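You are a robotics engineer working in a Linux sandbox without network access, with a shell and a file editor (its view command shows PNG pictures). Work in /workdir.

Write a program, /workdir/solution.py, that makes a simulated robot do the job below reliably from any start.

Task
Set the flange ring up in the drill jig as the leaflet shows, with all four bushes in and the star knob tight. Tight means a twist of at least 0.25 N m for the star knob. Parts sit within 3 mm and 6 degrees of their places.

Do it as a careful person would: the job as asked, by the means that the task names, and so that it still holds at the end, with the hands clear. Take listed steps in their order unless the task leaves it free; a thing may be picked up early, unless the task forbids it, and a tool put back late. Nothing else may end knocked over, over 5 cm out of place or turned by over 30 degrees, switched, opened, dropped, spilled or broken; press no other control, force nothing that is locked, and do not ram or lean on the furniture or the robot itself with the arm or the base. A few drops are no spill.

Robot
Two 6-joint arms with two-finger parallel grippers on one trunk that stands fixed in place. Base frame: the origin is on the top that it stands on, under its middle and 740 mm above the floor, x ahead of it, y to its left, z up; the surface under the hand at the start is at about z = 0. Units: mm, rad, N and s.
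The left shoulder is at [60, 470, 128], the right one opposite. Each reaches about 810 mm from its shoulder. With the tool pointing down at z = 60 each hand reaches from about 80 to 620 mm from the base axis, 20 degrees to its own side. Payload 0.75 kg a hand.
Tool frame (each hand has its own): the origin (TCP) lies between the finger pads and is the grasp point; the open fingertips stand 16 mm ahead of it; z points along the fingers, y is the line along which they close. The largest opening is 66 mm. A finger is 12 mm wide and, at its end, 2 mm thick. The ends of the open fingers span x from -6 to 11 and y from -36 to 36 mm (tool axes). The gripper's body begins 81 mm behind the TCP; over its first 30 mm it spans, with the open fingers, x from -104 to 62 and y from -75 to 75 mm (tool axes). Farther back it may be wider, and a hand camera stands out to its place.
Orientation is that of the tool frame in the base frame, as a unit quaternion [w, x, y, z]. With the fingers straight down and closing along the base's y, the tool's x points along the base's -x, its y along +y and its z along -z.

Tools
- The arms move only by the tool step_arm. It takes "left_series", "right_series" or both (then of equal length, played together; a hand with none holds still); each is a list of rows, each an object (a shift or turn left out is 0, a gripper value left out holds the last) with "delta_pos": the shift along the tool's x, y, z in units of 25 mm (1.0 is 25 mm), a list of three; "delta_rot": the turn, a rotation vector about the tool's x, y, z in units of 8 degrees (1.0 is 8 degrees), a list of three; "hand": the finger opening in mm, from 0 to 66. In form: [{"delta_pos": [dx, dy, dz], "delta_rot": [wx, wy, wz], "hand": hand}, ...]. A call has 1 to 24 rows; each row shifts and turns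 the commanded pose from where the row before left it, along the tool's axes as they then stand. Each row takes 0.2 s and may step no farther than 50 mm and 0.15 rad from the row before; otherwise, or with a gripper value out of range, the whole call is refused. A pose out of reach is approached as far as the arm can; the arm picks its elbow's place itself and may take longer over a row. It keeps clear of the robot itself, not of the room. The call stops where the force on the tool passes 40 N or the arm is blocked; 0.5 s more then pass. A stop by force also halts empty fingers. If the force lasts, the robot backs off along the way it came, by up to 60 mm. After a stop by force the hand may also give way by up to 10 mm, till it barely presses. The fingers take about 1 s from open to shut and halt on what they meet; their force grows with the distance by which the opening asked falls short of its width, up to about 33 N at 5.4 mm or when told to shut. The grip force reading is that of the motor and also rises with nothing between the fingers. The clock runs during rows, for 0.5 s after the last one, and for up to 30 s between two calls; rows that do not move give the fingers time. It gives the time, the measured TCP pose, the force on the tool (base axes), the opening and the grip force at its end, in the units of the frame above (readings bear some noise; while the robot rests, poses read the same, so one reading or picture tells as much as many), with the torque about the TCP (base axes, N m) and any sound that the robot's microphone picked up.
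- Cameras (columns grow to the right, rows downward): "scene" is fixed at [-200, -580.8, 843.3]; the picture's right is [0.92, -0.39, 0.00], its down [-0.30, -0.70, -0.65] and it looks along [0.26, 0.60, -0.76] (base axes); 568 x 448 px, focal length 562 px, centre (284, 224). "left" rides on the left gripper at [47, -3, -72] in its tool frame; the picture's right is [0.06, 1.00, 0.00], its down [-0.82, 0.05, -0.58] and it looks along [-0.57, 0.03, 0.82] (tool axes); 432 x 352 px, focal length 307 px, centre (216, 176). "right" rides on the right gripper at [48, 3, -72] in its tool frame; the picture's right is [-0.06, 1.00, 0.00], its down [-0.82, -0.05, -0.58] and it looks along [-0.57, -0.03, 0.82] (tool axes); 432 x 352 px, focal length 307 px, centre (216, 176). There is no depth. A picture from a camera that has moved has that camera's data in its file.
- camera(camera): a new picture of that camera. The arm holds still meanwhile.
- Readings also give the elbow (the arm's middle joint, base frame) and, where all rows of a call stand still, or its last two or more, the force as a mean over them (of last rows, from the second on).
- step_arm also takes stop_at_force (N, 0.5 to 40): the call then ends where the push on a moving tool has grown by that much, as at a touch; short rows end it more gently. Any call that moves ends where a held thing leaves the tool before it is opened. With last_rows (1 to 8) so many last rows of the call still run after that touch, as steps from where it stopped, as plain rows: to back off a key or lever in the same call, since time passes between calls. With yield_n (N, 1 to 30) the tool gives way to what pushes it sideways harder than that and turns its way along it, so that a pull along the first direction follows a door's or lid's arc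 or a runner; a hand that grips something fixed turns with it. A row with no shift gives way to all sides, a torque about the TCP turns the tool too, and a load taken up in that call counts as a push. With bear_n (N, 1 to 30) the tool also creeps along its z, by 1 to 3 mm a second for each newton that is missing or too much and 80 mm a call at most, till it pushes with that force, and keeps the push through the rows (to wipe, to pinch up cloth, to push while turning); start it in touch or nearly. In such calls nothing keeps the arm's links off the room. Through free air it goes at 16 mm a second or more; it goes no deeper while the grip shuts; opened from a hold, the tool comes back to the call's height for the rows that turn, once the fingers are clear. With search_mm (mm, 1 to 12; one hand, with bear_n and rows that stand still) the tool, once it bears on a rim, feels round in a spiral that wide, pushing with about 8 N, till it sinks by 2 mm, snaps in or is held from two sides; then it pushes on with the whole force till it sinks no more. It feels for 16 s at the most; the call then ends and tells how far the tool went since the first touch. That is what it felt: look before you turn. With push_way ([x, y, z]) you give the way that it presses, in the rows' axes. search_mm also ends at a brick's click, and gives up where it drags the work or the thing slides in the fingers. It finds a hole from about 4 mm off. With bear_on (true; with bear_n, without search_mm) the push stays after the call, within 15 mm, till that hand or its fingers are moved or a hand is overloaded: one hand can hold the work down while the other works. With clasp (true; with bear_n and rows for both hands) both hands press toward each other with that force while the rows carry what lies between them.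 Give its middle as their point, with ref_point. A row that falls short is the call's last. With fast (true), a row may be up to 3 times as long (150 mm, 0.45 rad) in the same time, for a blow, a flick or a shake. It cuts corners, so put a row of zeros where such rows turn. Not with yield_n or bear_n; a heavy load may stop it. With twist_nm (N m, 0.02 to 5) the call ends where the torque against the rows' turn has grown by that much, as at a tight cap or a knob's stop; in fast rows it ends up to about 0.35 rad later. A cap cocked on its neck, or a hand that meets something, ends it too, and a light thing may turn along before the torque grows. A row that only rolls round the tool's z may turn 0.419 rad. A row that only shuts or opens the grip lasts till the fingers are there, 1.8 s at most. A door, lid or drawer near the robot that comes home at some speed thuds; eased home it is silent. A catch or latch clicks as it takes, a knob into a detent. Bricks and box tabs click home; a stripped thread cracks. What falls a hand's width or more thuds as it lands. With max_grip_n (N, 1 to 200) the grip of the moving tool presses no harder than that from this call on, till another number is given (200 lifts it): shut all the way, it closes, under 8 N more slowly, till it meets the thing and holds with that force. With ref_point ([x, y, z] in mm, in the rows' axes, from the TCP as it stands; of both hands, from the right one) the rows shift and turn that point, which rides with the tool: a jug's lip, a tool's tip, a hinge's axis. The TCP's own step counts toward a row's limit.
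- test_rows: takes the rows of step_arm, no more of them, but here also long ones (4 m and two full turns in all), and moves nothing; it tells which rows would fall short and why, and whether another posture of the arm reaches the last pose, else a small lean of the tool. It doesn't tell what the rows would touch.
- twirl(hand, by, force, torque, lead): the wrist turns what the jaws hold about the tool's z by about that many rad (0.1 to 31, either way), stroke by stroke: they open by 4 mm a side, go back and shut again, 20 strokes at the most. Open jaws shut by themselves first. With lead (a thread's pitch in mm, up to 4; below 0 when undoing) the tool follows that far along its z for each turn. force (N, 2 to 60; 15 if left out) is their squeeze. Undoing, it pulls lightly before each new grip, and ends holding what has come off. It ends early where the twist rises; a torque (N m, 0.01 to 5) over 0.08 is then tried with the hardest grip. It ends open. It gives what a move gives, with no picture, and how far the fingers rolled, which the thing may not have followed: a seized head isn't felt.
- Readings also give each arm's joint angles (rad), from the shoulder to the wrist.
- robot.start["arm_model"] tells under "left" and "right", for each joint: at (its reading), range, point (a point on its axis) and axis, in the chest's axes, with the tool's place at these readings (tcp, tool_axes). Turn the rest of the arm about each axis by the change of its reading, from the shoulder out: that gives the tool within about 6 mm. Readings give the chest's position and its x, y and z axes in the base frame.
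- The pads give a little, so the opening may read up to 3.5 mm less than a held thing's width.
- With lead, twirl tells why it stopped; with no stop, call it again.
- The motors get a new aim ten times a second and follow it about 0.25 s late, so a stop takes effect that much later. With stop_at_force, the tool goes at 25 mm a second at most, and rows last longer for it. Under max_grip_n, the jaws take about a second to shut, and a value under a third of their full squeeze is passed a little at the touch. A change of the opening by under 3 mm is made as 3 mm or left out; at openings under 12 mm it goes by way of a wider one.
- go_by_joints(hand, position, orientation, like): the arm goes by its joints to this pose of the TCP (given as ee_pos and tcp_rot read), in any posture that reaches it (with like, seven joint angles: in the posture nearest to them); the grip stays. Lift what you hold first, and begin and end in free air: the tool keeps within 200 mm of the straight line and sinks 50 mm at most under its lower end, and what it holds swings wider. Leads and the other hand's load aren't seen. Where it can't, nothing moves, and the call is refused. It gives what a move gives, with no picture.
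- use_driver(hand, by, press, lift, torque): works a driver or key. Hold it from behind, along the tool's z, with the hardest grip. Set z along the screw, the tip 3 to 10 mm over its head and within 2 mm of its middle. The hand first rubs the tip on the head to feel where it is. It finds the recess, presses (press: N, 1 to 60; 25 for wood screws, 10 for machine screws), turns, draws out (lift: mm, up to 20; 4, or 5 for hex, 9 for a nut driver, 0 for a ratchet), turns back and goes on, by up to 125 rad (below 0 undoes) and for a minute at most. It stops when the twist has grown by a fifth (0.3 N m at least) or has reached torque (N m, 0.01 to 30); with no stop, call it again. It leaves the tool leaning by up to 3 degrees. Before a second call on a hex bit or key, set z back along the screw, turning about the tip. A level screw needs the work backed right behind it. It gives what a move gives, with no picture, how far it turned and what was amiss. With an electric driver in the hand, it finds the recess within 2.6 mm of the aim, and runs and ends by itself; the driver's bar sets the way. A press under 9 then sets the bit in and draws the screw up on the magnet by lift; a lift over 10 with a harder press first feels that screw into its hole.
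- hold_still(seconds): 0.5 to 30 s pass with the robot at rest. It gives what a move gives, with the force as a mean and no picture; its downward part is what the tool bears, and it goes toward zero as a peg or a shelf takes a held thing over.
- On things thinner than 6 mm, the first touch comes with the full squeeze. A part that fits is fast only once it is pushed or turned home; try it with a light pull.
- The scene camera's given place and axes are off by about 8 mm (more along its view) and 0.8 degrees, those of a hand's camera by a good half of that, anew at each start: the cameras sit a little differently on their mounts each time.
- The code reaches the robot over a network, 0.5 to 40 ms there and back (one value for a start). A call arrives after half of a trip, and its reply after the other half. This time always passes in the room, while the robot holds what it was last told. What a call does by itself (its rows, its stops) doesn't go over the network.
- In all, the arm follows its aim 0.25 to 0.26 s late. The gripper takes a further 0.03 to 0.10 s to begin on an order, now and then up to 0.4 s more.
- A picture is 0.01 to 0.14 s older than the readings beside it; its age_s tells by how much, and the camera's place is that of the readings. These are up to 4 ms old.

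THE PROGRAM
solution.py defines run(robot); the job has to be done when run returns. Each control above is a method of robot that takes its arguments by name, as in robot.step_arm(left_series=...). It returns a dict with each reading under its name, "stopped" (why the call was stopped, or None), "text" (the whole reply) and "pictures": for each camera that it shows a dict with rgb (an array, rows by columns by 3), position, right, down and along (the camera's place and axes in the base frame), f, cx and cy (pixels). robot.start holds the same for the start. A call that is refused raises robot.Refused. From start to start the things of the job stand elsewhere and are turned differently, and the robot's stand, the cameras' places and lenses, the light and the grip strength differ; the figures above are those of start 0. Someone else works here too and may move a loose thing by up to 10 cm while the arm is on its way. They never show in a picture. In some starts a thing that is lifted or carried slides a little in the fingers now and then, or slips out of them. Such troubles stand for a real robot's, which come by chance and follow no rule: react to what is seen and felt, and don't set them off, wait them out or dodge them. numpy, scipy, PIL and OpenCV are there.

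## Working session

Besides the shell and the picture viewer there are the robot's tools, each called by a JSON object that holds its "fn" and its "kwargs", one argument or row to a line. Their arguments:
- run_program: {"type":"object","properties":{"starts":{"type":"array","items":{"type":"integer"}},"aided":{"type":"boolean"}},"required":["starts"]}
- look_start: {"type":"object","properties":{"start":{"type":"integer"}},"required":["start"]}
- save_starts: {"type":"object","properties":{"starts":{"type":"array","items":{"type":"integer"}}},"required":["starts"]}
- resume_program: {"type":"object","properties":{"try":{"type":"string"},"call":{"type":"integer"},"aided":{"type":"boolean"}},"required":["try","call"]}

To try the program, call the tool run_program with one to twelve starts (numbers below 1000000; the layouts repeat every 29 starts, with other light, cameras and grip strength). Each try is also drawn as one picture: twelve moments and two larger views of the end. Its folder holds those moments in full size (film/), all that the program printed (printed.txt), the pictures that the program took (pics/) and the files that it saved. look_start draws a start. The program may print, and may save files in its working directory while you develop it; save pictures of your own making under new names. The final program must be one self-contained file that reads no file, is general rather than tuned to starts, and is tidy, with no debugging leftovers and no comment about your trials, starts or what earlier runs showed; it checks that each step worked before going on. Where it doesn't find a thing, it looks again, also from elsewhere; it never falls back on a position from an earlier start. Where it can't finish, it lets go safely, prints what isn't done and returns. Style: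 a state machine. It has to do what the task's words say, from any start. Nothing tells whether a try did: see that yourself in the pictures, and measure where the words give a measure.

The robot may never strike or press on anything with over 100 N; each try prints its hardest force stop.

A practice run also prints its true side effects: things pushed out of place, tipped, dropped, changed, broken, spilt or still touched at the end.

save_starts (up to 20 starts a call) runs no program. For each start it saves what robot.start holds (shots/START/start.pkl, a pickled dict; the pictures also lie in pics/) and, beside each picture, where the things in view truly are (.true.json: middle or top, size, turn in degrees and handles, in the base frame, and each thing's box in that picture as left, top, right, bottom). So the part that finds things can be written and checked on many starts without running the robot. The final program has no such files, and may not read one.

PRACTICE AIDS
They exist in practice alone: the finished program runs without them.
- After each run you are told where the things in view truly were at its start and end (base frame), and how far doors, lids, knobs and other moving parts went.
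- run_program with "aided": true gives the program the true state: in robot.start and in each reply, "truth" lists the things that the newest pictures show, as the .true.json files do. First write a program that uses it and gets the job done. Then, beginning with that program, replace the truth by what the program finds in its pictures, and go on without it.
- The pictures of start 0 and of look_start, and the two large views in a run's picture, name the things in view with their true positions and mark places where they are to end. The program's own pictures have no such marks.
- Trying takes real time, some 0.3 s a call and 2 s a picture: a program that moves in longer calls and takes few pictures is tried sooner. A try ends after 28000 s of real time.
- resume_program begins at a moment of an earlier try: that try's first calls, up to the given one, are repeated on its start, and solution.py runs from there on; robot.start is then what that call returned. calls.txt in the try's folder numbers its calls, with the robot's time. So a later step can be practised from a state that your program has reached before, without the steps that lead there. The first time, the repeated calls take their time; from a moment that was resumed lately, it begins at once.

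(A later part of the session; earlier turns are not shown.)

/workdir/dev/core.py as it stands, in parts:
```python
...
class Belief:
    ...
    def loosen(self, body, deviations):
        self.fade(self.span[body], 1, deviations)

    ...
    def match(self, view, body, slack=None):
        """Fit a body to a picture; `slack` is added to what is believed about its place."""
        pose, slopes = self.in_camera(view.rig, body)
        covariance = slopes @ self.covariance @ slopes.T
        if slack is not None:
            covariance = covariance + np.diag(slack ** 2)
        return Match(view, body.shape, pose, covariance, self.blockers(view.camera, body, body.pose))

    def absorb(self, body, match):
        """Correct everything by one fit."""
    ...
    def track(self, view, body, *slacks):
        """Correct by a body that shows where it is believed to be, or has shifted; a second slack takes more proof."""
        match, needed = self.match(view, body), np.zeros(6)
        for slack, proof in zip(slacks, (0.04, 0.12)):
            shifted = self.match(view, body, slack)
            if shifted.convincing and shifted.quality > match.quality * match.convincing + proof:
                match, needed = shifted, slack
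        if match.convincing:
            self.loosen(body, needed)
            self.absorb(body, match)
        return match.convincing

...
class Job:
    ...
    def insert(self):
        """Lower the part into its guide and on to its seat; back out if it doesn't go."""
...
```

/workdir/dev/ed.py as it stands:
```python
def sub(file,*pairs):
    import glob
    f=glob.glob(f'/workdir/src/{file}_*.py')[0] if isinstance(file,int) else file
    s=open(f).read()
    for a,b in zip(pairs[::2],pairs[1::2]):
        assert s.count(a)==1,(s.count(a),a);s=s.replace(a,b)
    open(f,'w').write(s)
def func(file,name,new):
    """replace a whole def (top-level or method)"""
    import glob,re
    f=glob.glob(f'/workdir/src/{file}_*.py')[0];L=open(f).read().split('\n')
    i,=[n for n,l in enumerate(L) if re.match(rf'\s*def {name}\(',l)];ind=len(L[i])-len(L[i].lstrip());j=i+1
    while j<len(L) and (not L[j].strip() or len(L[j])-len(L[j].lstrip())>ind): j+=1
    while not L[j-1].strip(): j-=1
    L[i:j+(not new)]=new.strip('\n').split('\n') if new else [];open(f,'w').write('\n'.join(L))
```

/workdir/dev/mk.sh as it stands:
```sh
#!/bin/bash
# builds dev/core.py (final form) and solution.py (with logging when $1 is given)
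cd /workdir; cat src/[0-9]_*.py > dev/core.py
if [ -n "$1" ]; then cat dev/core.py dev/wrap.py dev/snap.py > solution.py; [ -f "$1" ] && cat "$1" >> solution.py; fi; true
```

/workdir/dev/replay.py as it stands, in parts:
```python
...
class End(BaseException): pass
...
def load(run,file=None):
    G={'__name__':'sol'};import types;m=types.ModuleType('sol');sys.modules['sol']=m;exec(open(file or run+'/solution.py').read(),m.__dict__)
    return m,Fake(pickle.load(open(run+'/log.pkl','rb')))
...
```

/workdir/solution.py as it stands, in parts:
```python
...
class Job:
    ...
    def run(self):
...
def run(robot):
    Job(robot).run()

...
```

{"fn": "run_program", "kwargs": {
  "starts": [8,9,10,11,12,14,17,18,19,21,22,23],
  "aided": true
}}

```text
start 8: the program ran to its end; ended at 0 s after 0 calls; force stops 0; side effects: none; picture: runs/025_start8/film.png
truly, at the start (base frame, mm): jig base middle [145.0, -47.0, 47.0], turned 90.0 degrees; rest button middle [317.0, -219.0, 17.0], turned 127.0 degrees; rest button middle [289.0, -181.0, 17.0], turned 127.0 degrees; rest button middle [260.0, -143.0, 17.0], turned 127.0 degrees; centring boss middle [157.0, -211.0, 25.0], turned 107.0 degrees; flange ring middle [8.0, -257.0, 8.0], turned 78.0 degrees; bush plate middle [33.0, 167.0, 14.0], turned 98.0 degrees; drill bush middle [264.0, 14.0, 18.0], turned 69.0 degrees; drill bush middle [282.0, 58.0, 18.0], turned 69.0 degrees; drill bush middle [299.0, 103.0, 18.0], turned 69.0 degrees; drill bush middle [317.0, 148.0, 18.0], turned 69.0 degrees; thrust collar middle [167.0, 79.0, 6.0], turned 122.0 degrees; star knob middle [225.0, 235.0, 14.0], turned 95.0 degrees; bush stand middle [291.0, 81.0, 8.0], turned 69.0 degrees; button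 stand middle [289.0, -181.0, 8.0], turned 127.0 degrees
truly, at the end (base frame, mm): jig base middle [145.0, -47.0, 47.0], turned 90.0 degrees; rest button middle [317.0, -219.0, 17.0], turned 127.0 degrees; rest button middle [289.0, -181.0, 17.0], turned 127.0 degrees; rest button middle [260.0, -143.0, 17.0], turned 127.0 degrees; centring boss middle [157.0, -211.0, 25.0], turned 107.0 degrees; flange ring middle [8.0, -257.0, 8.0], turned 78.0 degrees; bush plate middle [33.0, 167.0, 14.0], turned 98.0 degrees; drill bush middle [264.0, 14.0, 18.0], turned 69.0 degrees; drill bush middle [282.0, 58.0, 18.0], turned 69.0 degrees; drill bush middle [299.0, 103.0, 18.0], turned 69.0 degrees; drill bush middle [317.0, 148.0, 18.0], turned 69.0 degrees; thrust collar middle [167.0, 79.0, 6.0], turned 122.0 degrees; star knob middle [225.0, 235.0, 14.0], turned 95.0 degrees; bush stand middle [291.0, 81.0, 8.0], turned 69.0 degrees; button stand middle [289.0, -181.0, 8.0], turned 127.0 degrees
 line 836, in loosen
    self.fade(self.span[body], 1, deviations)
              ~~~~~~~~~^^^^^^
KeyError: <<run_path>.Body object at 0x7fddef0593d0>

calls 1 pics 0 real 0

start 9: the program ran to its end; ended at 0 s after 0 calls; force stops 0; side effects: none; picture: runs/025_start9/film.png
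truly, at the start (base frame, mm): jig base middle [145.0, -47.0, 47.0], turned 90.0 degrees; rest button middle [246.0, -287.0, 17.0], turned 76.0 degrees; rest button middle [257.0, -240.0, 17.0], turned 76.0 degrees; rest button middle [268.0, -193.0, 17.0], turned 76.0 degrees; centring boss middle [138.0, -237.0, 25.0], turned 112.0 degrees; flange ring middle [20.0, -236.0, 8.0], turned 74.0 degrees; bush plate middle [19.0, 179.0, 14.0], turned 111.0 degrees; drill bush middle [269.0, 17.0, 18.0], turned 90.0 degrees; drill bush middle [269.0, 65.0, 18.0], turned 90.0 degrees; drill bush middle [268.0, 113.0, 18.0], turned 90.0 degrees; drill bush middle [268.0, 161.0, 18.0], turned 90.0 degrees; thrust collar middle [148.0, 172.0, 6.0], turned 87.0 degrees; button stand middle [257.0, -240.0, 8.0], turned 76.0 degrees; bush stand middle [268.0, 89.0, 8.0], turned 90.0 degrees
truly, at the end (base frame, mm): jig base middle [145.0, -47.0, 47.0], turned 90.0 degrees; rest button middle [246.0, -287.0, 17.0], turned 76.0 degrees; rest button middle [257.0, -240.0, 17.0], turned 76.0 degrees; rest button middle [268.0, -193.0, 17.0], turned 76.0 degrees; centring boss middle [138.0, -237.0, 25.0], turned 112.0 degrees; flange ring middle [20.0, -236.0, 8.0], turned 74.0 degrees; bush plate middle [19.0, 179.0, 14.0], turned 111.0 degrees; drill bush middle [269.0, 17.0, 18.0], turned 90.0 degrees; drill bush middle [269.0, 65.0, 18.0], turned 90.0 degrees; drill bush middle [268.0, 113.0, 18.0], turned 90.0 degrees; drill bush middle [268.0, 161.0, 18.0], turned 90.0 degrees; thrust collar middle [148.0, 172.0, 6.0], turned 87.0 degrees; button stand middle [257.0, -240.0, 8.0], turned 76.0 degrees; bush stand middle [268.0, 89.0, 8.0], turned 90.0 degrees
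 line 836, in loosen
    self.fade(self.span[body], 1, deviations)
              ~~~~~~~~~^^^^^^
KeyError: <<run_path>.Body object at 0x7fd0e76b93d0>

calls 1 pics 0 real 0

start 10: the program ran to its end; ended at 0 s after 0 calls; force stops 0; side effects: none; picture: runs/025_start10/film.png
truly, at the start (base frame, mm): jig base middle [155.0, 47.0, 47.0], turned -90.0 degrees; rest button middle [-12.0, 196.0, 17.0], turned -75.0 degrees; rest button middle [0.0, 149.0, 17.0], turned -75.0 degrees; centring boss middle [151.0, 274.0, 25.0], turned -120.0 degrees; flange ring middle [288.0, 330.0, 8.0], turned -97.0 degrees; bush plate middle [239.0, -220.0, 14.0], turned -93.0 degrees; drill bush middle [54.0, -96.0, 18.0], turned -116.0 degrees; drill bush middle [33.0, -139.0, 18.0], turned -116.0 degrees; drill bush middle [13.0, -182.0, 18.0], turned -116.0 degrees; drill bush middle [-8.0, -225.0, 18.0], turned -116.0 degrees; thrust collar middle [131.0, -117.0, 6.0], turned -93.0 degrees; star knob middle [115.0, -306.0, 14.0], turned -115.0 degrees
truly, at the end (base frame, mm): jig base middle [155.0, 47.0, 47.0], turned -90.0 degrees; rest button middle [-12.0, 196.0, 17.0], turned -75.0 degrees; rest button middle [0.0, 149.0, 17.0], turned -75.0 degrees; centring boss middle [151.0, 274.0, 25.0], turned -120.0 degrees; flange ring middle [288.0, 330.0, 8.0], turned -97.0 degrees; bush plate middle [239.0, -220.0, 14.0], turned -93.0 degrees; drill bush middle [54.0, -96.0, 18.0], turned -116.0 degrees; drill bush middle [33.0, -139.0, 18.0], turned -116.0 degrees; drill bush middle [13.0, -182.0, 18.0], turned -116.0 degrees; drill bush middle [-8.0, -225.0, 18.0], turned -116.0 degrees; thrust collar middle [131.0, -117.0, 6.0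], turned -93.0 degrees; star knob middle [115.0, -306.0, 14.0], turned -115.0 degrees
 line 836, in loosen
    self.fade(self.span[body], 1, deviations)
              ~~~~~~~~~^^^^^^
KeyError: <<run_path>.Body object at 0x7f359cafd3d0>

calls 1 pics 0 real 0

start 11: the program ran to its end; ended at 0 s after 0 calls; force stops 0; side effects: none; picture: runs/025_start11/film.png
truly, at the start (base frame, mm): jig base middle [155.0, 47.0, 47.0], turned -90.0 degrees; rest button middle [93.0, 277.0, 17.0], turned -91.0 degrees; rest button middle [93.0, 229.0, 17.0], turned -91.0 degrees; rest button middle [92.0, 181.0, 17.0], turned -91.0 degrees; centring boss middle [258.0, 245.0, 25.0], turned -92.0 degrees; flange ring middle [193.0, 366.0, 8.0], turned -84.0 degrees; bush plate middle [280.0, -180.0, 14.0], turned -67.0 degrees; drill bush middle [-15.0, -108.0, 18.0], turned -77.0 degrees; drill bush middle [-4.0, -154.0, 18.0], turned -77.0 degrees; drill bush middle [7.0, -201.0, 18.0], turned -77.0 degrees; drill bush middle [18.0, -248.0, 18.0], turned -77.0 degrees; thrust collar middle [113.0, -94.0, 6.0], turned -51.0 degrees; star knob middle [143.0, -208.0, 14.0], turned -89.0 degrees; bush stand middle [1.0, -178.0, 8.0], turned -77.0 degrees; leaflet middle [485.0, 83.0, 133.0], turned -92.0 degrees
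truly, at the end (base frame, mm): jig base middle [155.0, 47.0, 47.0], turned -90.0 degrees; rest button middle [93.0, 277.0, 17.0], turned -91.0 degrees; rest button middle [93.0, 229.0, 17.0], turned -91.0 degrees; rest button middle [92.0, 181.0, 17.0], turned -91.0 degrees; centring boss middle [258.0, 245.0, 25.0], turned -92.0 degrees; flange ring middle [193.0, 366.0, 8.0], turned -84.0 degrees; bush plate middle [280.0, -180.0, 14.0], turned -67.0 degrees; drill bush middle [-15.0, -108.0, 18.0], turned -77.0 degrees; drill bush middle [-4.0, -154.0, 18.0], turned -77.0 degrees; drill bush middle [7.0, -201.0, 18.0], turned -77.0 degrees; drill bush middle [18.0, -248.0, 18.0], turned -77.0 degrees; thrust collar middle [113.0, -94.0, 6.0], turned -51.0 degrees; star knob middle [143.0, -208.0, 14.0], turned -89.0 degrees; bush stand middle [1.0, -178.0, 8.0], turned -77.0 degrees; leaflet middle [485.0, 83.0, 133.0], turned -92.0 degrees
 line 836, in loosen
    self.fade(self.span[body], 1, deviations)
              ~~~~~~~~~^^^^^^
KeyError: <<run_path>.Body object at 0x7f45247013d0>

calls 1 pics 0 real 0

start 12: the program ran to its end; ended at 0 s after 0 calls; force stops 0; side effects: none; picture: runs/025_start12/film.png
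truly, at the start (base frame, mm): jig base middle [145.0, -47.0, 47.0], turned 90.0 degrees; rest button middle [251.0, -346.0, 17.0], turned 70.0 degrees; rest button middle [268.0, -301.0, 17.0], turned 70.0 degrees; rest button middle [285.0, -256.0, 17.0], turned 70.0 degrees; centring boss middle [141.0, -237.0, 25.0], turned 74.0 degrees; flange ring middle [36.0, -298.0, 8.0], turned 89.0 degrees; bush plate middle [23.0, 172.0, 14.0], turned 100.0 degrees; drill bush middle [298.0, 57.0, 18.0], turned 95.0 degrees; drill bush middle [294.0, 104.0, 18.0], turned 95.0 degrees; drill bush middle [290.0, 152.0, 18.0], turned 95.0 degrees; drill bush middle [285.0, 200.0, 18.0], turned 95.0 degrees; thrust collar middle [179.0, 96.0, 6.0], turned 53.0 degrees; star knob middle [173.0, 200.0, 14.0], turned 71.0 degrees; bush stand middle [292.0, 128.0, 8.0], turned 95.0 degrees; button stand middle [268.0, -301.0, 8.0], turned 70.0 degrees
truly, at the end (base frame, mm): jig base middle [145.0, -47.0, 47.0], turned 90.0 degrees; rest button middle [251.0, -346.0, 17.0], turned 70.0 degrees; rest button middle [268.0, -301.0, 17.0], turned 70.0 degrees; rest button middle [285.0, -256.0, 17.0], turned 70.0 degrees; centring boss middle [141.0, -237.0, 25.0], turned 74.0 degrees; flange ring middle [36.0, -298.0, 8.0], turned 89.0 degrees; bush plate middle [23.0, 172.0, 14.0], turned 100.0 degrees; drill bush middle [298.0, 57.0, 18.0], turned 95.0 degrees; drill bush middle [294.0, 104.0, 18.0], turned 95.0 degrees; drill bush middle [290.0, 152.0, 18.0], turned 95.0 degrees; drill bush middle [285.0, 200.0, 18.0], turned 95.0 degrees; thrust collar middle [179.0, 96.0, 6.0], turned 53.0 degrees; star knob middle [173.0, 200.0, 14.0], turned 71.0 degrees; bush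 stand middle [292.0, 128.0, 8.0], turned 95.0 degrees; button stand middle [268.0, -301.0, 8.0], turned 70.0 degrees
 line 836, in loosen
    self.fade(self.span[body], 1, deviations)
              ~~~~~~~~~^^^^^^
KeyError: <<run_path>.Body object at 0x7f1963a5d3d0>

calls 1 pics 0 real 0

start 14: the program ran to its end; ended at 0 s after 0 calls; force stops 0; side effects: none; picture: runs/025_start14/film.png
truly, at the start (base frame, mm): jig base middle [145.0, -47.0, 47.0], turned 90.0 degrees; rest button middle [326.0, -313.0, 17.0], turned 91.0 degrees; rest button middle [325.0, -265.0, 17.0], turned 91.0 degrees; rest button middle [324.0, -217.0, 17.0], turned 91.0 degrees; centring boss middle [160.0, -196.0, 25.0], turned 114.0 degrees; flange ring middle [17.0, -317.0, 8.0], turned 66.0 degrees; bush plate middle [18.0, 184.0, 14.0], turned 98.0 degrees; drill bush middle [296.0, 104.0, 18.0], turned 111.0 degrees; drill bush middle [278.0, 149.0, 18.0], turned 111.0 degrees; drill bush middle [260.0, 193.0, 18.0], turned 111.0 degrees; drill bush middle [243.0, 238.0, 18.0], turned 111.0 degrees; thrust collar middle [158.0, 169.0, 6.0], turned 83.0 degrees; star knob middle [150.0, 288.0, 14.0], turned 73.0 degrees; bush stand middle [269.0, 171.0, 8.0], turned 111.0 degrees; button stand middle [325.0, -265.0, 8.0], turned 91.0 degrees
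truly, at the end (base frame, mm): jig base middle [145.0, -47.0, 47.0], turned 90.0 degrees; rest button middle [326.0, -313.0, 17.0], turned 91.0 degrees; rest button middle [325.0, -265.0, 17.0], turned 91.0 degrees; rest button middle [324.0, -217.0, 17.0], turned 91.0 degrees; centring boss middle [160.0, -196.0, 25.0], turned 114.0 degrees; flange ring middle [17.0, -317.0, 8.0], turned 66.0 degrees; bush plate middle [18.0, 184.0, 14.0], turned 98.0 degrees; drill bush middle [296.0, 104.0, 18.0], turned 111.0 degrees; drill bush middle [278.0, 149.0, 18.0], turned 111.0 degrees; drill bush middle [260.0, 193.0, 18.0], turned 111.0 degrees; drill bush middle [243.0, 238.0, 18.0], turned 111.0 degrees; thrust collar middle [158.0, 169.0, 6.0], turned 83.0 degrees; star knob middle [150.0, 288.0, 14.0], turned 73.0 degrees; bush stand middle [269.0, 171.0, 8.0], turned 111.0 degrees; button stand middle [325.0, -265.0, 8.0], turned 91.0 degrees
 line 836, in loosen
    self.fade(self.span[body], 1, deviations)
              ~~~~~~~~~^^^^^^
KeyError: <<run_path>.Body object at 0x7fa250af93d0>

calls 1 pics 0 real 0

start 17: the program ran to its end; ended at 0 s after 0 calls; force stops 0; side effects: none; picture: runs/025_start17/film.png
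truly, at the start (base frame, mm): jig base middle [145.0, -47.0, 47.0], turned 90.0 degrees; rest button middle [297.0, -214.0, 17.0], turned 107.0 degrees; rest button middle [283.0, -168.0, 17.0], turned 107.0 degrees; rest button middle [269.0, -122.0, 17.0], turned 107.0 degrees; centring boss middle [22.0, -121.0, 25.0], turned 56.0 degrees; flange ring middle [5.0, -256.0, 8.0], turned 105.0 degrees; bush plate middle [45.0, 150.0, 14.0], turned 79.0 degrees; drill bush middle [312.0, 97.0, 18.0], turned 115.0 degrees; drill bush middle [292.0, 141.0, 18.0], turned 115.0 degrees; drill bush middle [271.0, 184.0, 18.0], turned 115.0 degrees; drill bush middle [250.0, 227.0, 18.0], turned 115.0 degrees; thrust collar middle [167.0, 150.0, 6.0], turned 96.0 degrees; star knob middle [112.0, 310.0, 14.0], turned 73.0 degrees; button stand middle [283.0, -168.0, 8.0], turned 107.0 degrees; bush stand middle [281.0, 162.0, 8.0], turned 115.0 degrees
truly, at the end (base frame, mm): jig base middle [145.0, -47.0, 47.0], turned 90.0 degrees; rest button middle [297.0, -214.0, 17.0], turned 107.0 degrees; rest button middle [283.0, -168.0, 17.0], turned 107.0 degrees; rest button middle [269.0, -122.0, 17.0], turned 107.0 degrees; centring boss middle [22.0, -121.0, 25.0], turned 56.0 degrees; flange ring middle [5.0, -256.0, 8.0], turned 105.0 degrees; bush plate middle [45.0, 150.0, 14.0], turned 79.0 degrees; drill bush middle [312.0, 97.0, 18.0], turned 115.0 degrees; drill bush middle [292.0, 141.0, 18.0], turned 115.0 degrees; drill bush middle [271.0, 184.0, 18.0], turned 115.0 degrees; drill bush middle [250.0, 227.0, 18.0], turned 115.0 degrees; thrust collar middle [167.0, 150.0, 6.0], turned 96.0 degrees; star knob middle [112.0, 310.0, 14.0], turned 73.0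 degrees; button stand middle [283.0, -168.0, 8.0], turned 107.0 degrees; bush stand middle [281.0, 162.0, 8.0], turned 115.0 degrees
 line 836, in loosen
    self.fade(self.span[body], 1, deviations)
              ~~~~~~~~~^^^^^^
KeyError: <<run_path>.Body object at 0x7fe8e24b93d0>

calls 1 pics 0 real 0

start 18: the program ran to its end; ended at 0 s after 0 calls; force stops 0; side effects: none; picture: runs/025_start18/film.png
truly, at the start (base frame, mm): jig base middle [155.0, -53.0, 47.0], turned -90.0 degrees; centring boss middle [271.0, 16.0, 25.0], turned -104.0 degrees; flange ring middle [169.0, 272.0, 8.0], turned -95.0 degrees; bush plate middle [271.0, -251.0, 14.0], turned -55.0 degrees; drill bush middle [23.0, -180.0, 18.0], turned -107.0 degrees; drill bush middle [9.0, -226.0, 18.0], turned -107.0 degrees; drill bush middle [-6.0, -272.0, 18.0], turned -107.0 degrees; drill bush middle [-20.0, -318.0, 18.0], turned -107.0 degrees; thrust collar middle [108.0, -203.0, 6.0], turned -100.0 degrees; star knob middle [127.0, -283.0, 14.0], turned -80.0 degrees
truly, at the end (base frame, mm): jig base middle [155.0, -53.0, 47.0], turned -90.0 degrees; centring boss middle [271.0, 16.0, 25.0], turned -104.0 degrees; flange ring middle [169.0, 272.0, 8.0], turned -95.0 degrees; bush plate middle [271.0, -251.0, 14.0], turned -55.0 degrees; drill bush middle [23.0, -180.0, 18.0], turned -107.0 degrees; drill bush middle [9.0, -226.0, 18.0], turned -107.0 degrees; drill bush middle [-6.0, -272.0, 18.0], turned -107.0 degrees; drill bush middle [-20.0, -318.0, 18.0], turned -107.0 degrees; thrust collar middle [108.0, -203.0, 6.0], turned -100.0 degrees; star knob middle [127.0, -283.0, 14.0], turned -80.0 degrees
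 line 836, in loosen
    self.fade(self.span[body], 1, deviations)
              ~~~~~~~~~^^^^^^
KeyError: <<run_path>.Body object at 0x7f6e56eb93d0>

calls 1 pics 0 real 0

start 19: the program ran to its end; ended at 0 s after 0 calls; force stops 0; side effects: none; picture: runs/025_start19/film.png
truly, at the start (base frame, mm): jig base middle [145.0, -47.0, 47.0], turned 90.0 degrees; rest button middle [325.0, -252.0, 17.0], turned 88.0 degrees; rest button middle [326.0, -204.0, 17.0], turned 88.0 degrees; rest button middle [327.0, -156.0, 17.0], turned 88.0 degrees; centring boss middle [135.0, -263.0, 25.0], turned 106.0 degrees; flange ring middle [15.0, -259.0, 8.0], turned 65.0 degrees; bush plate middle [42.0, 205.0, 14.0], turned 110.0 degrees; drill bush middle [271.0, 18.0, 18.0], turned 95.0 degrees; drill bush middle [266.0, 65.0, 18.0], turned 95.0 degrees; drill bush middle [262.0, 113.0, 18.0], turned 95.0 degrees; thrust collar middle [149.0, 117.0, 6.0], turned 91.0 degrees; star knob middle [163.0, 207.0, 14.0], turned 93.0 degrees; button stand middle [326.0, -204.0, 8.0], turned 88.0 degrees; bush stand middle [264.0, 89.0, 8.0], turned 95.0 degrees
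truly, at the end (base frame, mm): jig base middle [145.0, -47.0, 47.0], turned 90.0 degrees; rest button middle [325.0, -252.0, 17.0], turned 88.0 degrees; rest button middle [326.0, -204.0, 17.0], turned 88.0 degrees; rest button middle [327.0, -156.0, 17.0], turned 88.0 degrees; centring boss middle [135.0, -263.0, 25.0], turned 106.0 degrees; flange ring middle [15.0, -259.0, 8.0], turned 65.0 degrees; bush plate middle [42.0, 205.0, 14.0], turned 110.0 degrees; drill bush middle [271.0, 18.0, 18.0], turned 95.0 degrees; drill bush middle [266.0, 65.0, 18.0], turned 95.0 degrees; drill bush middle [262.0, 113.0, 18.0], turned 95.0 degrees; thrust collar middle [149.0, 117.0, 6.0], turned 91.0 degrees; star knob middle [163.0, 207.0, 14.0], turned 93.0 degrees; button stand middle [326.0, -204.0, 8.0], turned 88.0 degrees; bush stand middle [264.0, 89.0, 8.0], turned 95.0 degrees
 line 836, in loosen
    self.fade(self.span[body], 1, deviations)
              ~~~~~~~~~^^^^^^
KeyError: <<run_path>.Body object at 0x7f55c0eb93d0>

calls 1 pics 0 real 0

start 21: the program ran to its end; ended at 0 s after 0 calls; force stops 0; side effects: none; picture: runs/025_start21/film.png
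truly, at the start (base frame, mm): jig base middle [145.0, -47.0, 47.0], turned 90.0 degrees; rest button middle [263.0, -289.0, 17.0], turned 82.0 degrees; rest button middle [270.0, -241.0, 17.0], turned 82.0 degrees; rest button middle [276.0, -194.0, 17.0], turned 82.0 degrees; centring boss middle [164.0, -242.0, 25.0], turned 103.0 degrees; flange ring middle [24.0, -262.0, 8.0], turned 77.0 degrees; bush plate middle [17.0, 186.0, 14.0], turned 111.0 degrees; drill bush middle [323.0, 55.0, 18.0], turned 107.0 degrees; drill bush middle [309.0, 101.0, 18.0], turned 107.0 degrees; drill bush middle [295.0, 147.0, 18.0], turned 107.0 degrees; drill bush middle [281.0, 193.0, 18.0], turned 107.0 degrees; thrust collar middle [216.0, 150.0, 6.0], turned 69.0 degrees; star knob middle [169.0, 246.0, 14.0], turned 95.0 degrees; bush stand middle [302.0, 124.0, 8.0], turned 107.0 degrees; button stand middle [270.0, -241.0, 8.0], turned 82.0 degrees
truly, at the end (base frame, mm): jig base middle [145.0, -47.0, 47.0], turned 90.0 degrees; rest button middle [263.0, -289.0, 17.0], turned 82.0 degrees; rest button middle [270.0, -241.0, 17.0], turned 82.0 degrees; rest button middle [276.0, -194.0, 17.0], turned 82.0 degrees; centring boss middle [164.0, -242.0, 25.0], turned 103.0 degrees; flange ring middle [24.0, -262.0, 8.0], turned 77.0 degrees; bush plate middle [17.0, 186.0, 14.0], turned 111.0 degrees; drill bush middle [323.0, 55.0, 18.0], turned 107.0 degrees; drill bush middle [309.0, 101.0, 18.0], turned 107.0 degrees; drill bush middle [295.0, 147.0, 18.0], turned 107.0 degrees; drill bush middle [281.0, 193.0, 18.0], turned 107.0 degrees; thrust collar middle [216.0, 150.0, 6.0], turned 69.0 degrees; star knob middle [169.0, 246.0, 14.0], turned 95.0 degrees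; bush stand middle [302.0, 124.0, 8.0], turned 107.0 degrees; button stand middle [270.0, -241.0, 8.0], turned 82.0 degrees
 line 836, in loosen
    self.fade(self.span[body], 1, deviations)
              ~~~~~~~~~^^^^^^
KeyError: <<run_path>.Body object at 0x7efc17af93d0>

calls 1 pics 0 real 0

start 22: the program ran to its end; ended at 0 s after 0 calls; force stops 0; side effects: none; picture: runs/025_start22/film.png
truly, at the start (base frame, mm): jig base middle [145.0, -47.0, 47.0], turned 90.0 degrees; rest button middle [289.0, -315.0, 17.0], turned 79.0 degrees; rest button middle [298.0, -268.0, 17.0], turned 79.0 degrees; rest button middle [307.0, -221.0, 17.0], turned 79.0 degrees; centring boss middle [143.0, -208.0, 25.0], turned 106.0 degrees; flange ring middle [17.0, -260.0, 8.0], turned 82.0 degrees; bush plate middle [45.0, 191.0, 14.0], turned 112.0 degrees; drill bush middle [274.0, 57.0, 18.0], turned 82.0 degrees; drill bush middle [281.0, 105.0, 18.0], turned 82.0 degrees; drill bush middle [287.0, 153.0, 18.0], turned 82.0 degrees; drill bush middle [293.0, 200.0, 18.0], turned 82.0 degrees; thrust collar middle [186.0, 116.0, 6.0], turned 58.0 degrees; star knob middle [203.0, 275.0, 14.0], turned 89.0 degrees; bush stand middle [284.0, 129.0, 8.0], turned 82.0 degrees; button stand middle [298.0, -268.0, 8.0], turned 79.0 degrees
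truly, at the end (base frame, mm): jig base middle [145.0, -47.0, 47.0], turned 90.0 degrees; rest button middle [289.0, -315.0, 17.0], turned 79.0 degrees; rest button middle [298.0, -268.0, 17.0], turned 79.0 degrees; rest button middle [307.0, -221.0, 17.0], turned 79.0 degrees; centring boss middle [143.0, -208.0, 25.0], turned 106.0 degrees; flange ring middle [17.0, -260.0, 8.0], turned 82.0 degrees; bush plate middle [45.0, 191.0, 14.0], turned 112.0 degrees; drill bush middle [274.0, 57.0, 18.0], turned 82.0 degrees; drill bush middle [281.0, 105.0, 18.0], turned 82.0 degrees; drill bush middle [287.0, 153.0, 18.0], turned 82.0 degrees; drill bush middle [293.0, 200.0, 18.0], turned 82.0 degrees; thrust collar middle [186.0, 116.0, 6.0], turned 58.0 degrees; star knob middle [203.0, 275.0, 14.0], turned 89.0 degrees; bush stand middle [284.0, 129.0, 8.0], turned 82.0 degrees; button stand middle [298.0, -268.0, 8.0], turned 79.0 degrees
 line 836, in loosen
    self.fade(self.span[body], 1, deviations)
              ~~~~~~~~~^^^^^^
KeyError: <<run_path>.Body object at 0x7fa63fef93d0>

calls 1 pics 0 real 0

start 23: the program ran to its end; ended at 0 s after 0 calls; force stops 0; side effects: none; picture: runs/025_start23/film.png
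truly, at the start (base frame, mm): jig base middle [145.0, 53.0, 47.0], turned 90.0 degrees; rest button middle [307.0, -164.0, 17.0], turned 121.0 degrees; rest button middle [282.0, -122.0, 17.0], turned 121.0 degrees; rest button middle [258.0, -81.0, 17.0], turned 121.0 degrees; centring boss middle [151.0, -137.0, 25.0], turned 107.0 degrees; flange ring middle [131.0, -263.0, 8.0], turned 100.0 degrees; bush plate middle [46.0, 303.0, 14.0], turned 99.0 degrees; drill bush middle [266.0, 115.0, 18.0], turned 83.0 degrees; drill bush middle [272.0, 162.0, 18.0], turned 83.0 degrees; drill bush middle [277.0, 210.0, 18.0], turned 83.0 degrees; drill bush middle [283.0, 258.0, 18.0], turned 83.0 degrees; thrust collar middle [183.0, 216.0, 6.0], turned 58.0 degrees; star knob middle [233.0, 374.0, 14.0], turned 61.0 degrees; bush stand middle [275.0, 186.0, 8.0], turned 83.0 degrees; button stand middle [282.0, -122.0, 8.0], turned 121.0 degrees
truly, at the end (base frame, mm): jig base middle [145.0, 53.0, 47.0], turned 90.0 degrees; rest button middle [307.0, -164.0, 17.0], turned 121.0 degrees; rest button middle [282.0, -122.0, 17.0], turned 121.0 degrees; rest button middle [258.0, -81.0, 17.0], turned 121.0 degrees; centring boss middle [151.0, -137.0, 25.0], turned 107.0 degrees; flange ring middle [131.0, -263.0, 8.0], turned 100.0 degrees; bush plate middle [46.0, 303.0, 14.0], turned 99.0 degrees; drill bush middle [266.0, 115.0, 18.0], turned 83.0 degrees; drill bush middle [272.0, 162.0, 18.0], turned 83.0 degrees; drill bush middle [277.0, 210.0, 18.0], turned 83.0 degrees; drill bush middle [283.0, 258.0, 18.0], turned 83.0 degrees; thrust collar middle [183.0, 216.0, 6.0], turned 58.0 degrees; star knob middle [233.0, 374.0, 14.0], turned 61.0 degrees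; bush stand middle [275.0, 186.0, 8.0], turned 83.0 degrees; button stand middle [282.0, -122.0, 8.0], turned 121.0 degrees
 line 836, in loosen
    self.fade(self.span[body], 1, deviations)
              ~~~~~~~~~^^^^^^
KeyError: <<run_path>.Body object at 0x7f9ee46fd3d0>

calls 1 pics 0 real 0
```

```bash
cd /workdir; python3 - <<'E'
import sys; sys.path.insert(0,'dev')
from ed import *
sub(3,'''        match, needed = self.match(view, body), np.zeros(6)
''','''        match, needed = self.match(view, body), None
''','''        if match.convincing:
            self.loosen(body, needed)
            self.absorb(body, match)
''','''        if needed is not None:
            self.loosen(body, needed)
        if match.convincing:
            self.absorb(body, match)
''')
E
rm -rf runs/025_start*; dev/mk.sh dev/p_drop.py; cat dev/replay.py; python3 -m pyflakes dev/core.py 2>&1 | head; ls runs | tail -30
```

```text
# replays a logged run offline: python3 replay.py runs/NNN_startS [solution file]
import sys,pickle,os
class End(BaseException): pass
class Fake:
    class Refused(Exception): pass
    def __init__(s,L): s.L=L;s.i=0;s.start=L[0][2]
    def __getattr__(s,n):
        def g(**k):
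            s.i+=1
            if s.i>=len(s.L) or s.L[s.i][0]!=n: raise End(f'diverged at {s.i}')
            if isinstance(s.L[s.i][2],str): raise s.Refused(s.L[s.i][2])
            return s.L[s.i][2]
        return g
def load(run,file=None):
    G={'__name__':'sol'};import types;m=types.ModuleType('sol');sys.modules['sol']=m;exec(open(file or run+'/solution.py').read(),m.__dict__)
    return m,Fake(pickle.load(open(run+'/log.pkl','rb')))
if __name__=='__main__':
    m,r=load(*sys.argv[1:]);os.chdir('/workdir/tmp');m.run(r)
python3.13: No module named pyflakes
016_start1093
016_start13
016_start15
016_start7
017_start0
017_start1015
017_start1051
017_start1057
017_start1093
017_start13
017_start15
017_start7
018_start0
018_start13
018_start2
018_start2009
018_start2011
018_start2013
018_start2015
018_start2019
018_start2023
018_start4
018_start5
018_start6
019_start2015
020_start2015
021_start2015
022_start2015
023_start2015
024_start2015
```

```bash
cd /workdir; cat > dev/replay2.py <<'E'
# tolerant replay, only to exercise code paths: python3 dev/replay2.py runs/NNN_startS [max calls]
import sys,os;sys.path.insert(0,'/workdir/dev')
import replay
class F(replay.Fake):
    def __getattr__(s,n):
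        def g(**k):
            if n=='test_rows': return {'text':'ok'}
            j=s.i+1
            ok=lambda e:(e[0]=='camera')==(n=='camera') and e[0]!='test_rows' and not isinstance(e[2],str) and (n!='camera' or k['camera'] in e[2]['pictures'])
            while j<len(s.L) and not ok(s.L[j]): j+=1
            if j>=min(len(s.L),int(sys.argv[2])): raise replay.End('end')
            if n=='camera' or not any(e[0]=='camera' for e in s.L[s.i+1:j]): s.i=j
            else: j=max(i for i in range(s.i+1) if ok(s.L[i]))
            return s.L[j][2]
        return g
m,r=replay.load(sys.argv[1],'/workdir/solution.py');r=F(r.L);os.chdir('/workdir/tmp');m.run(r)
E
export OMP_NUM_THREADS=1; time python3 dev/replay2.py runs/018_start2009 400; grep -E "==|NOTE" tmp/dbg.txt | cut -c1-90 | head -50
```

```text
g
    if j>=min(len(s.L),int(sys.argv[2])): raise replay.End('end')
                                          ^^^^^^^^^^^^^^^^^^^^^^^
replay.End: end

calls 125 pics 29 real 28
[0] == survey | rest button 1 None t None tries 0
[36] == plan | rest button 1 left t 97.80 tries 0
[40] == approach | rest button 1 right t 58.90 tries 0
[45] == pick | rest button 1 right t 116.40 tries 0
[48] == carry | rest button 1 right t 121.80 tries 0
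[53] == align | rest button 1 right t 133.10 tries 0
[62] == recover | rest button 1 right t 160.00 tries 1
[65] == verify | rest button 1 right t 160.00 tries 1
[72] == search | rest button 1 right t 174.30 tries 2
[87] NOTE confirm False rest button 1 [   5. -100.    1.] 2
[89] == recover | rest button 1 right t 199.50 tries 3
[89] == search | rest button 1 right t 199.50 tries 4
[108] NOTE confirm True rest button 1 [  94. -259.    7.] 178 [  90. -252.   12.] 180
[108] == plan | rest button 1 right t 229.10 tries 4
[110]   plan right approach lean -140 roll 96 -99 tilt 180 NOTE detour 
[110] == approach | rest button 1 right t 229.10 tries 5
[113] == search | rest button 1 right t 238.80 tries 6
real	0m28.874s
user	0m28.464s
sys	0m0.235s
```

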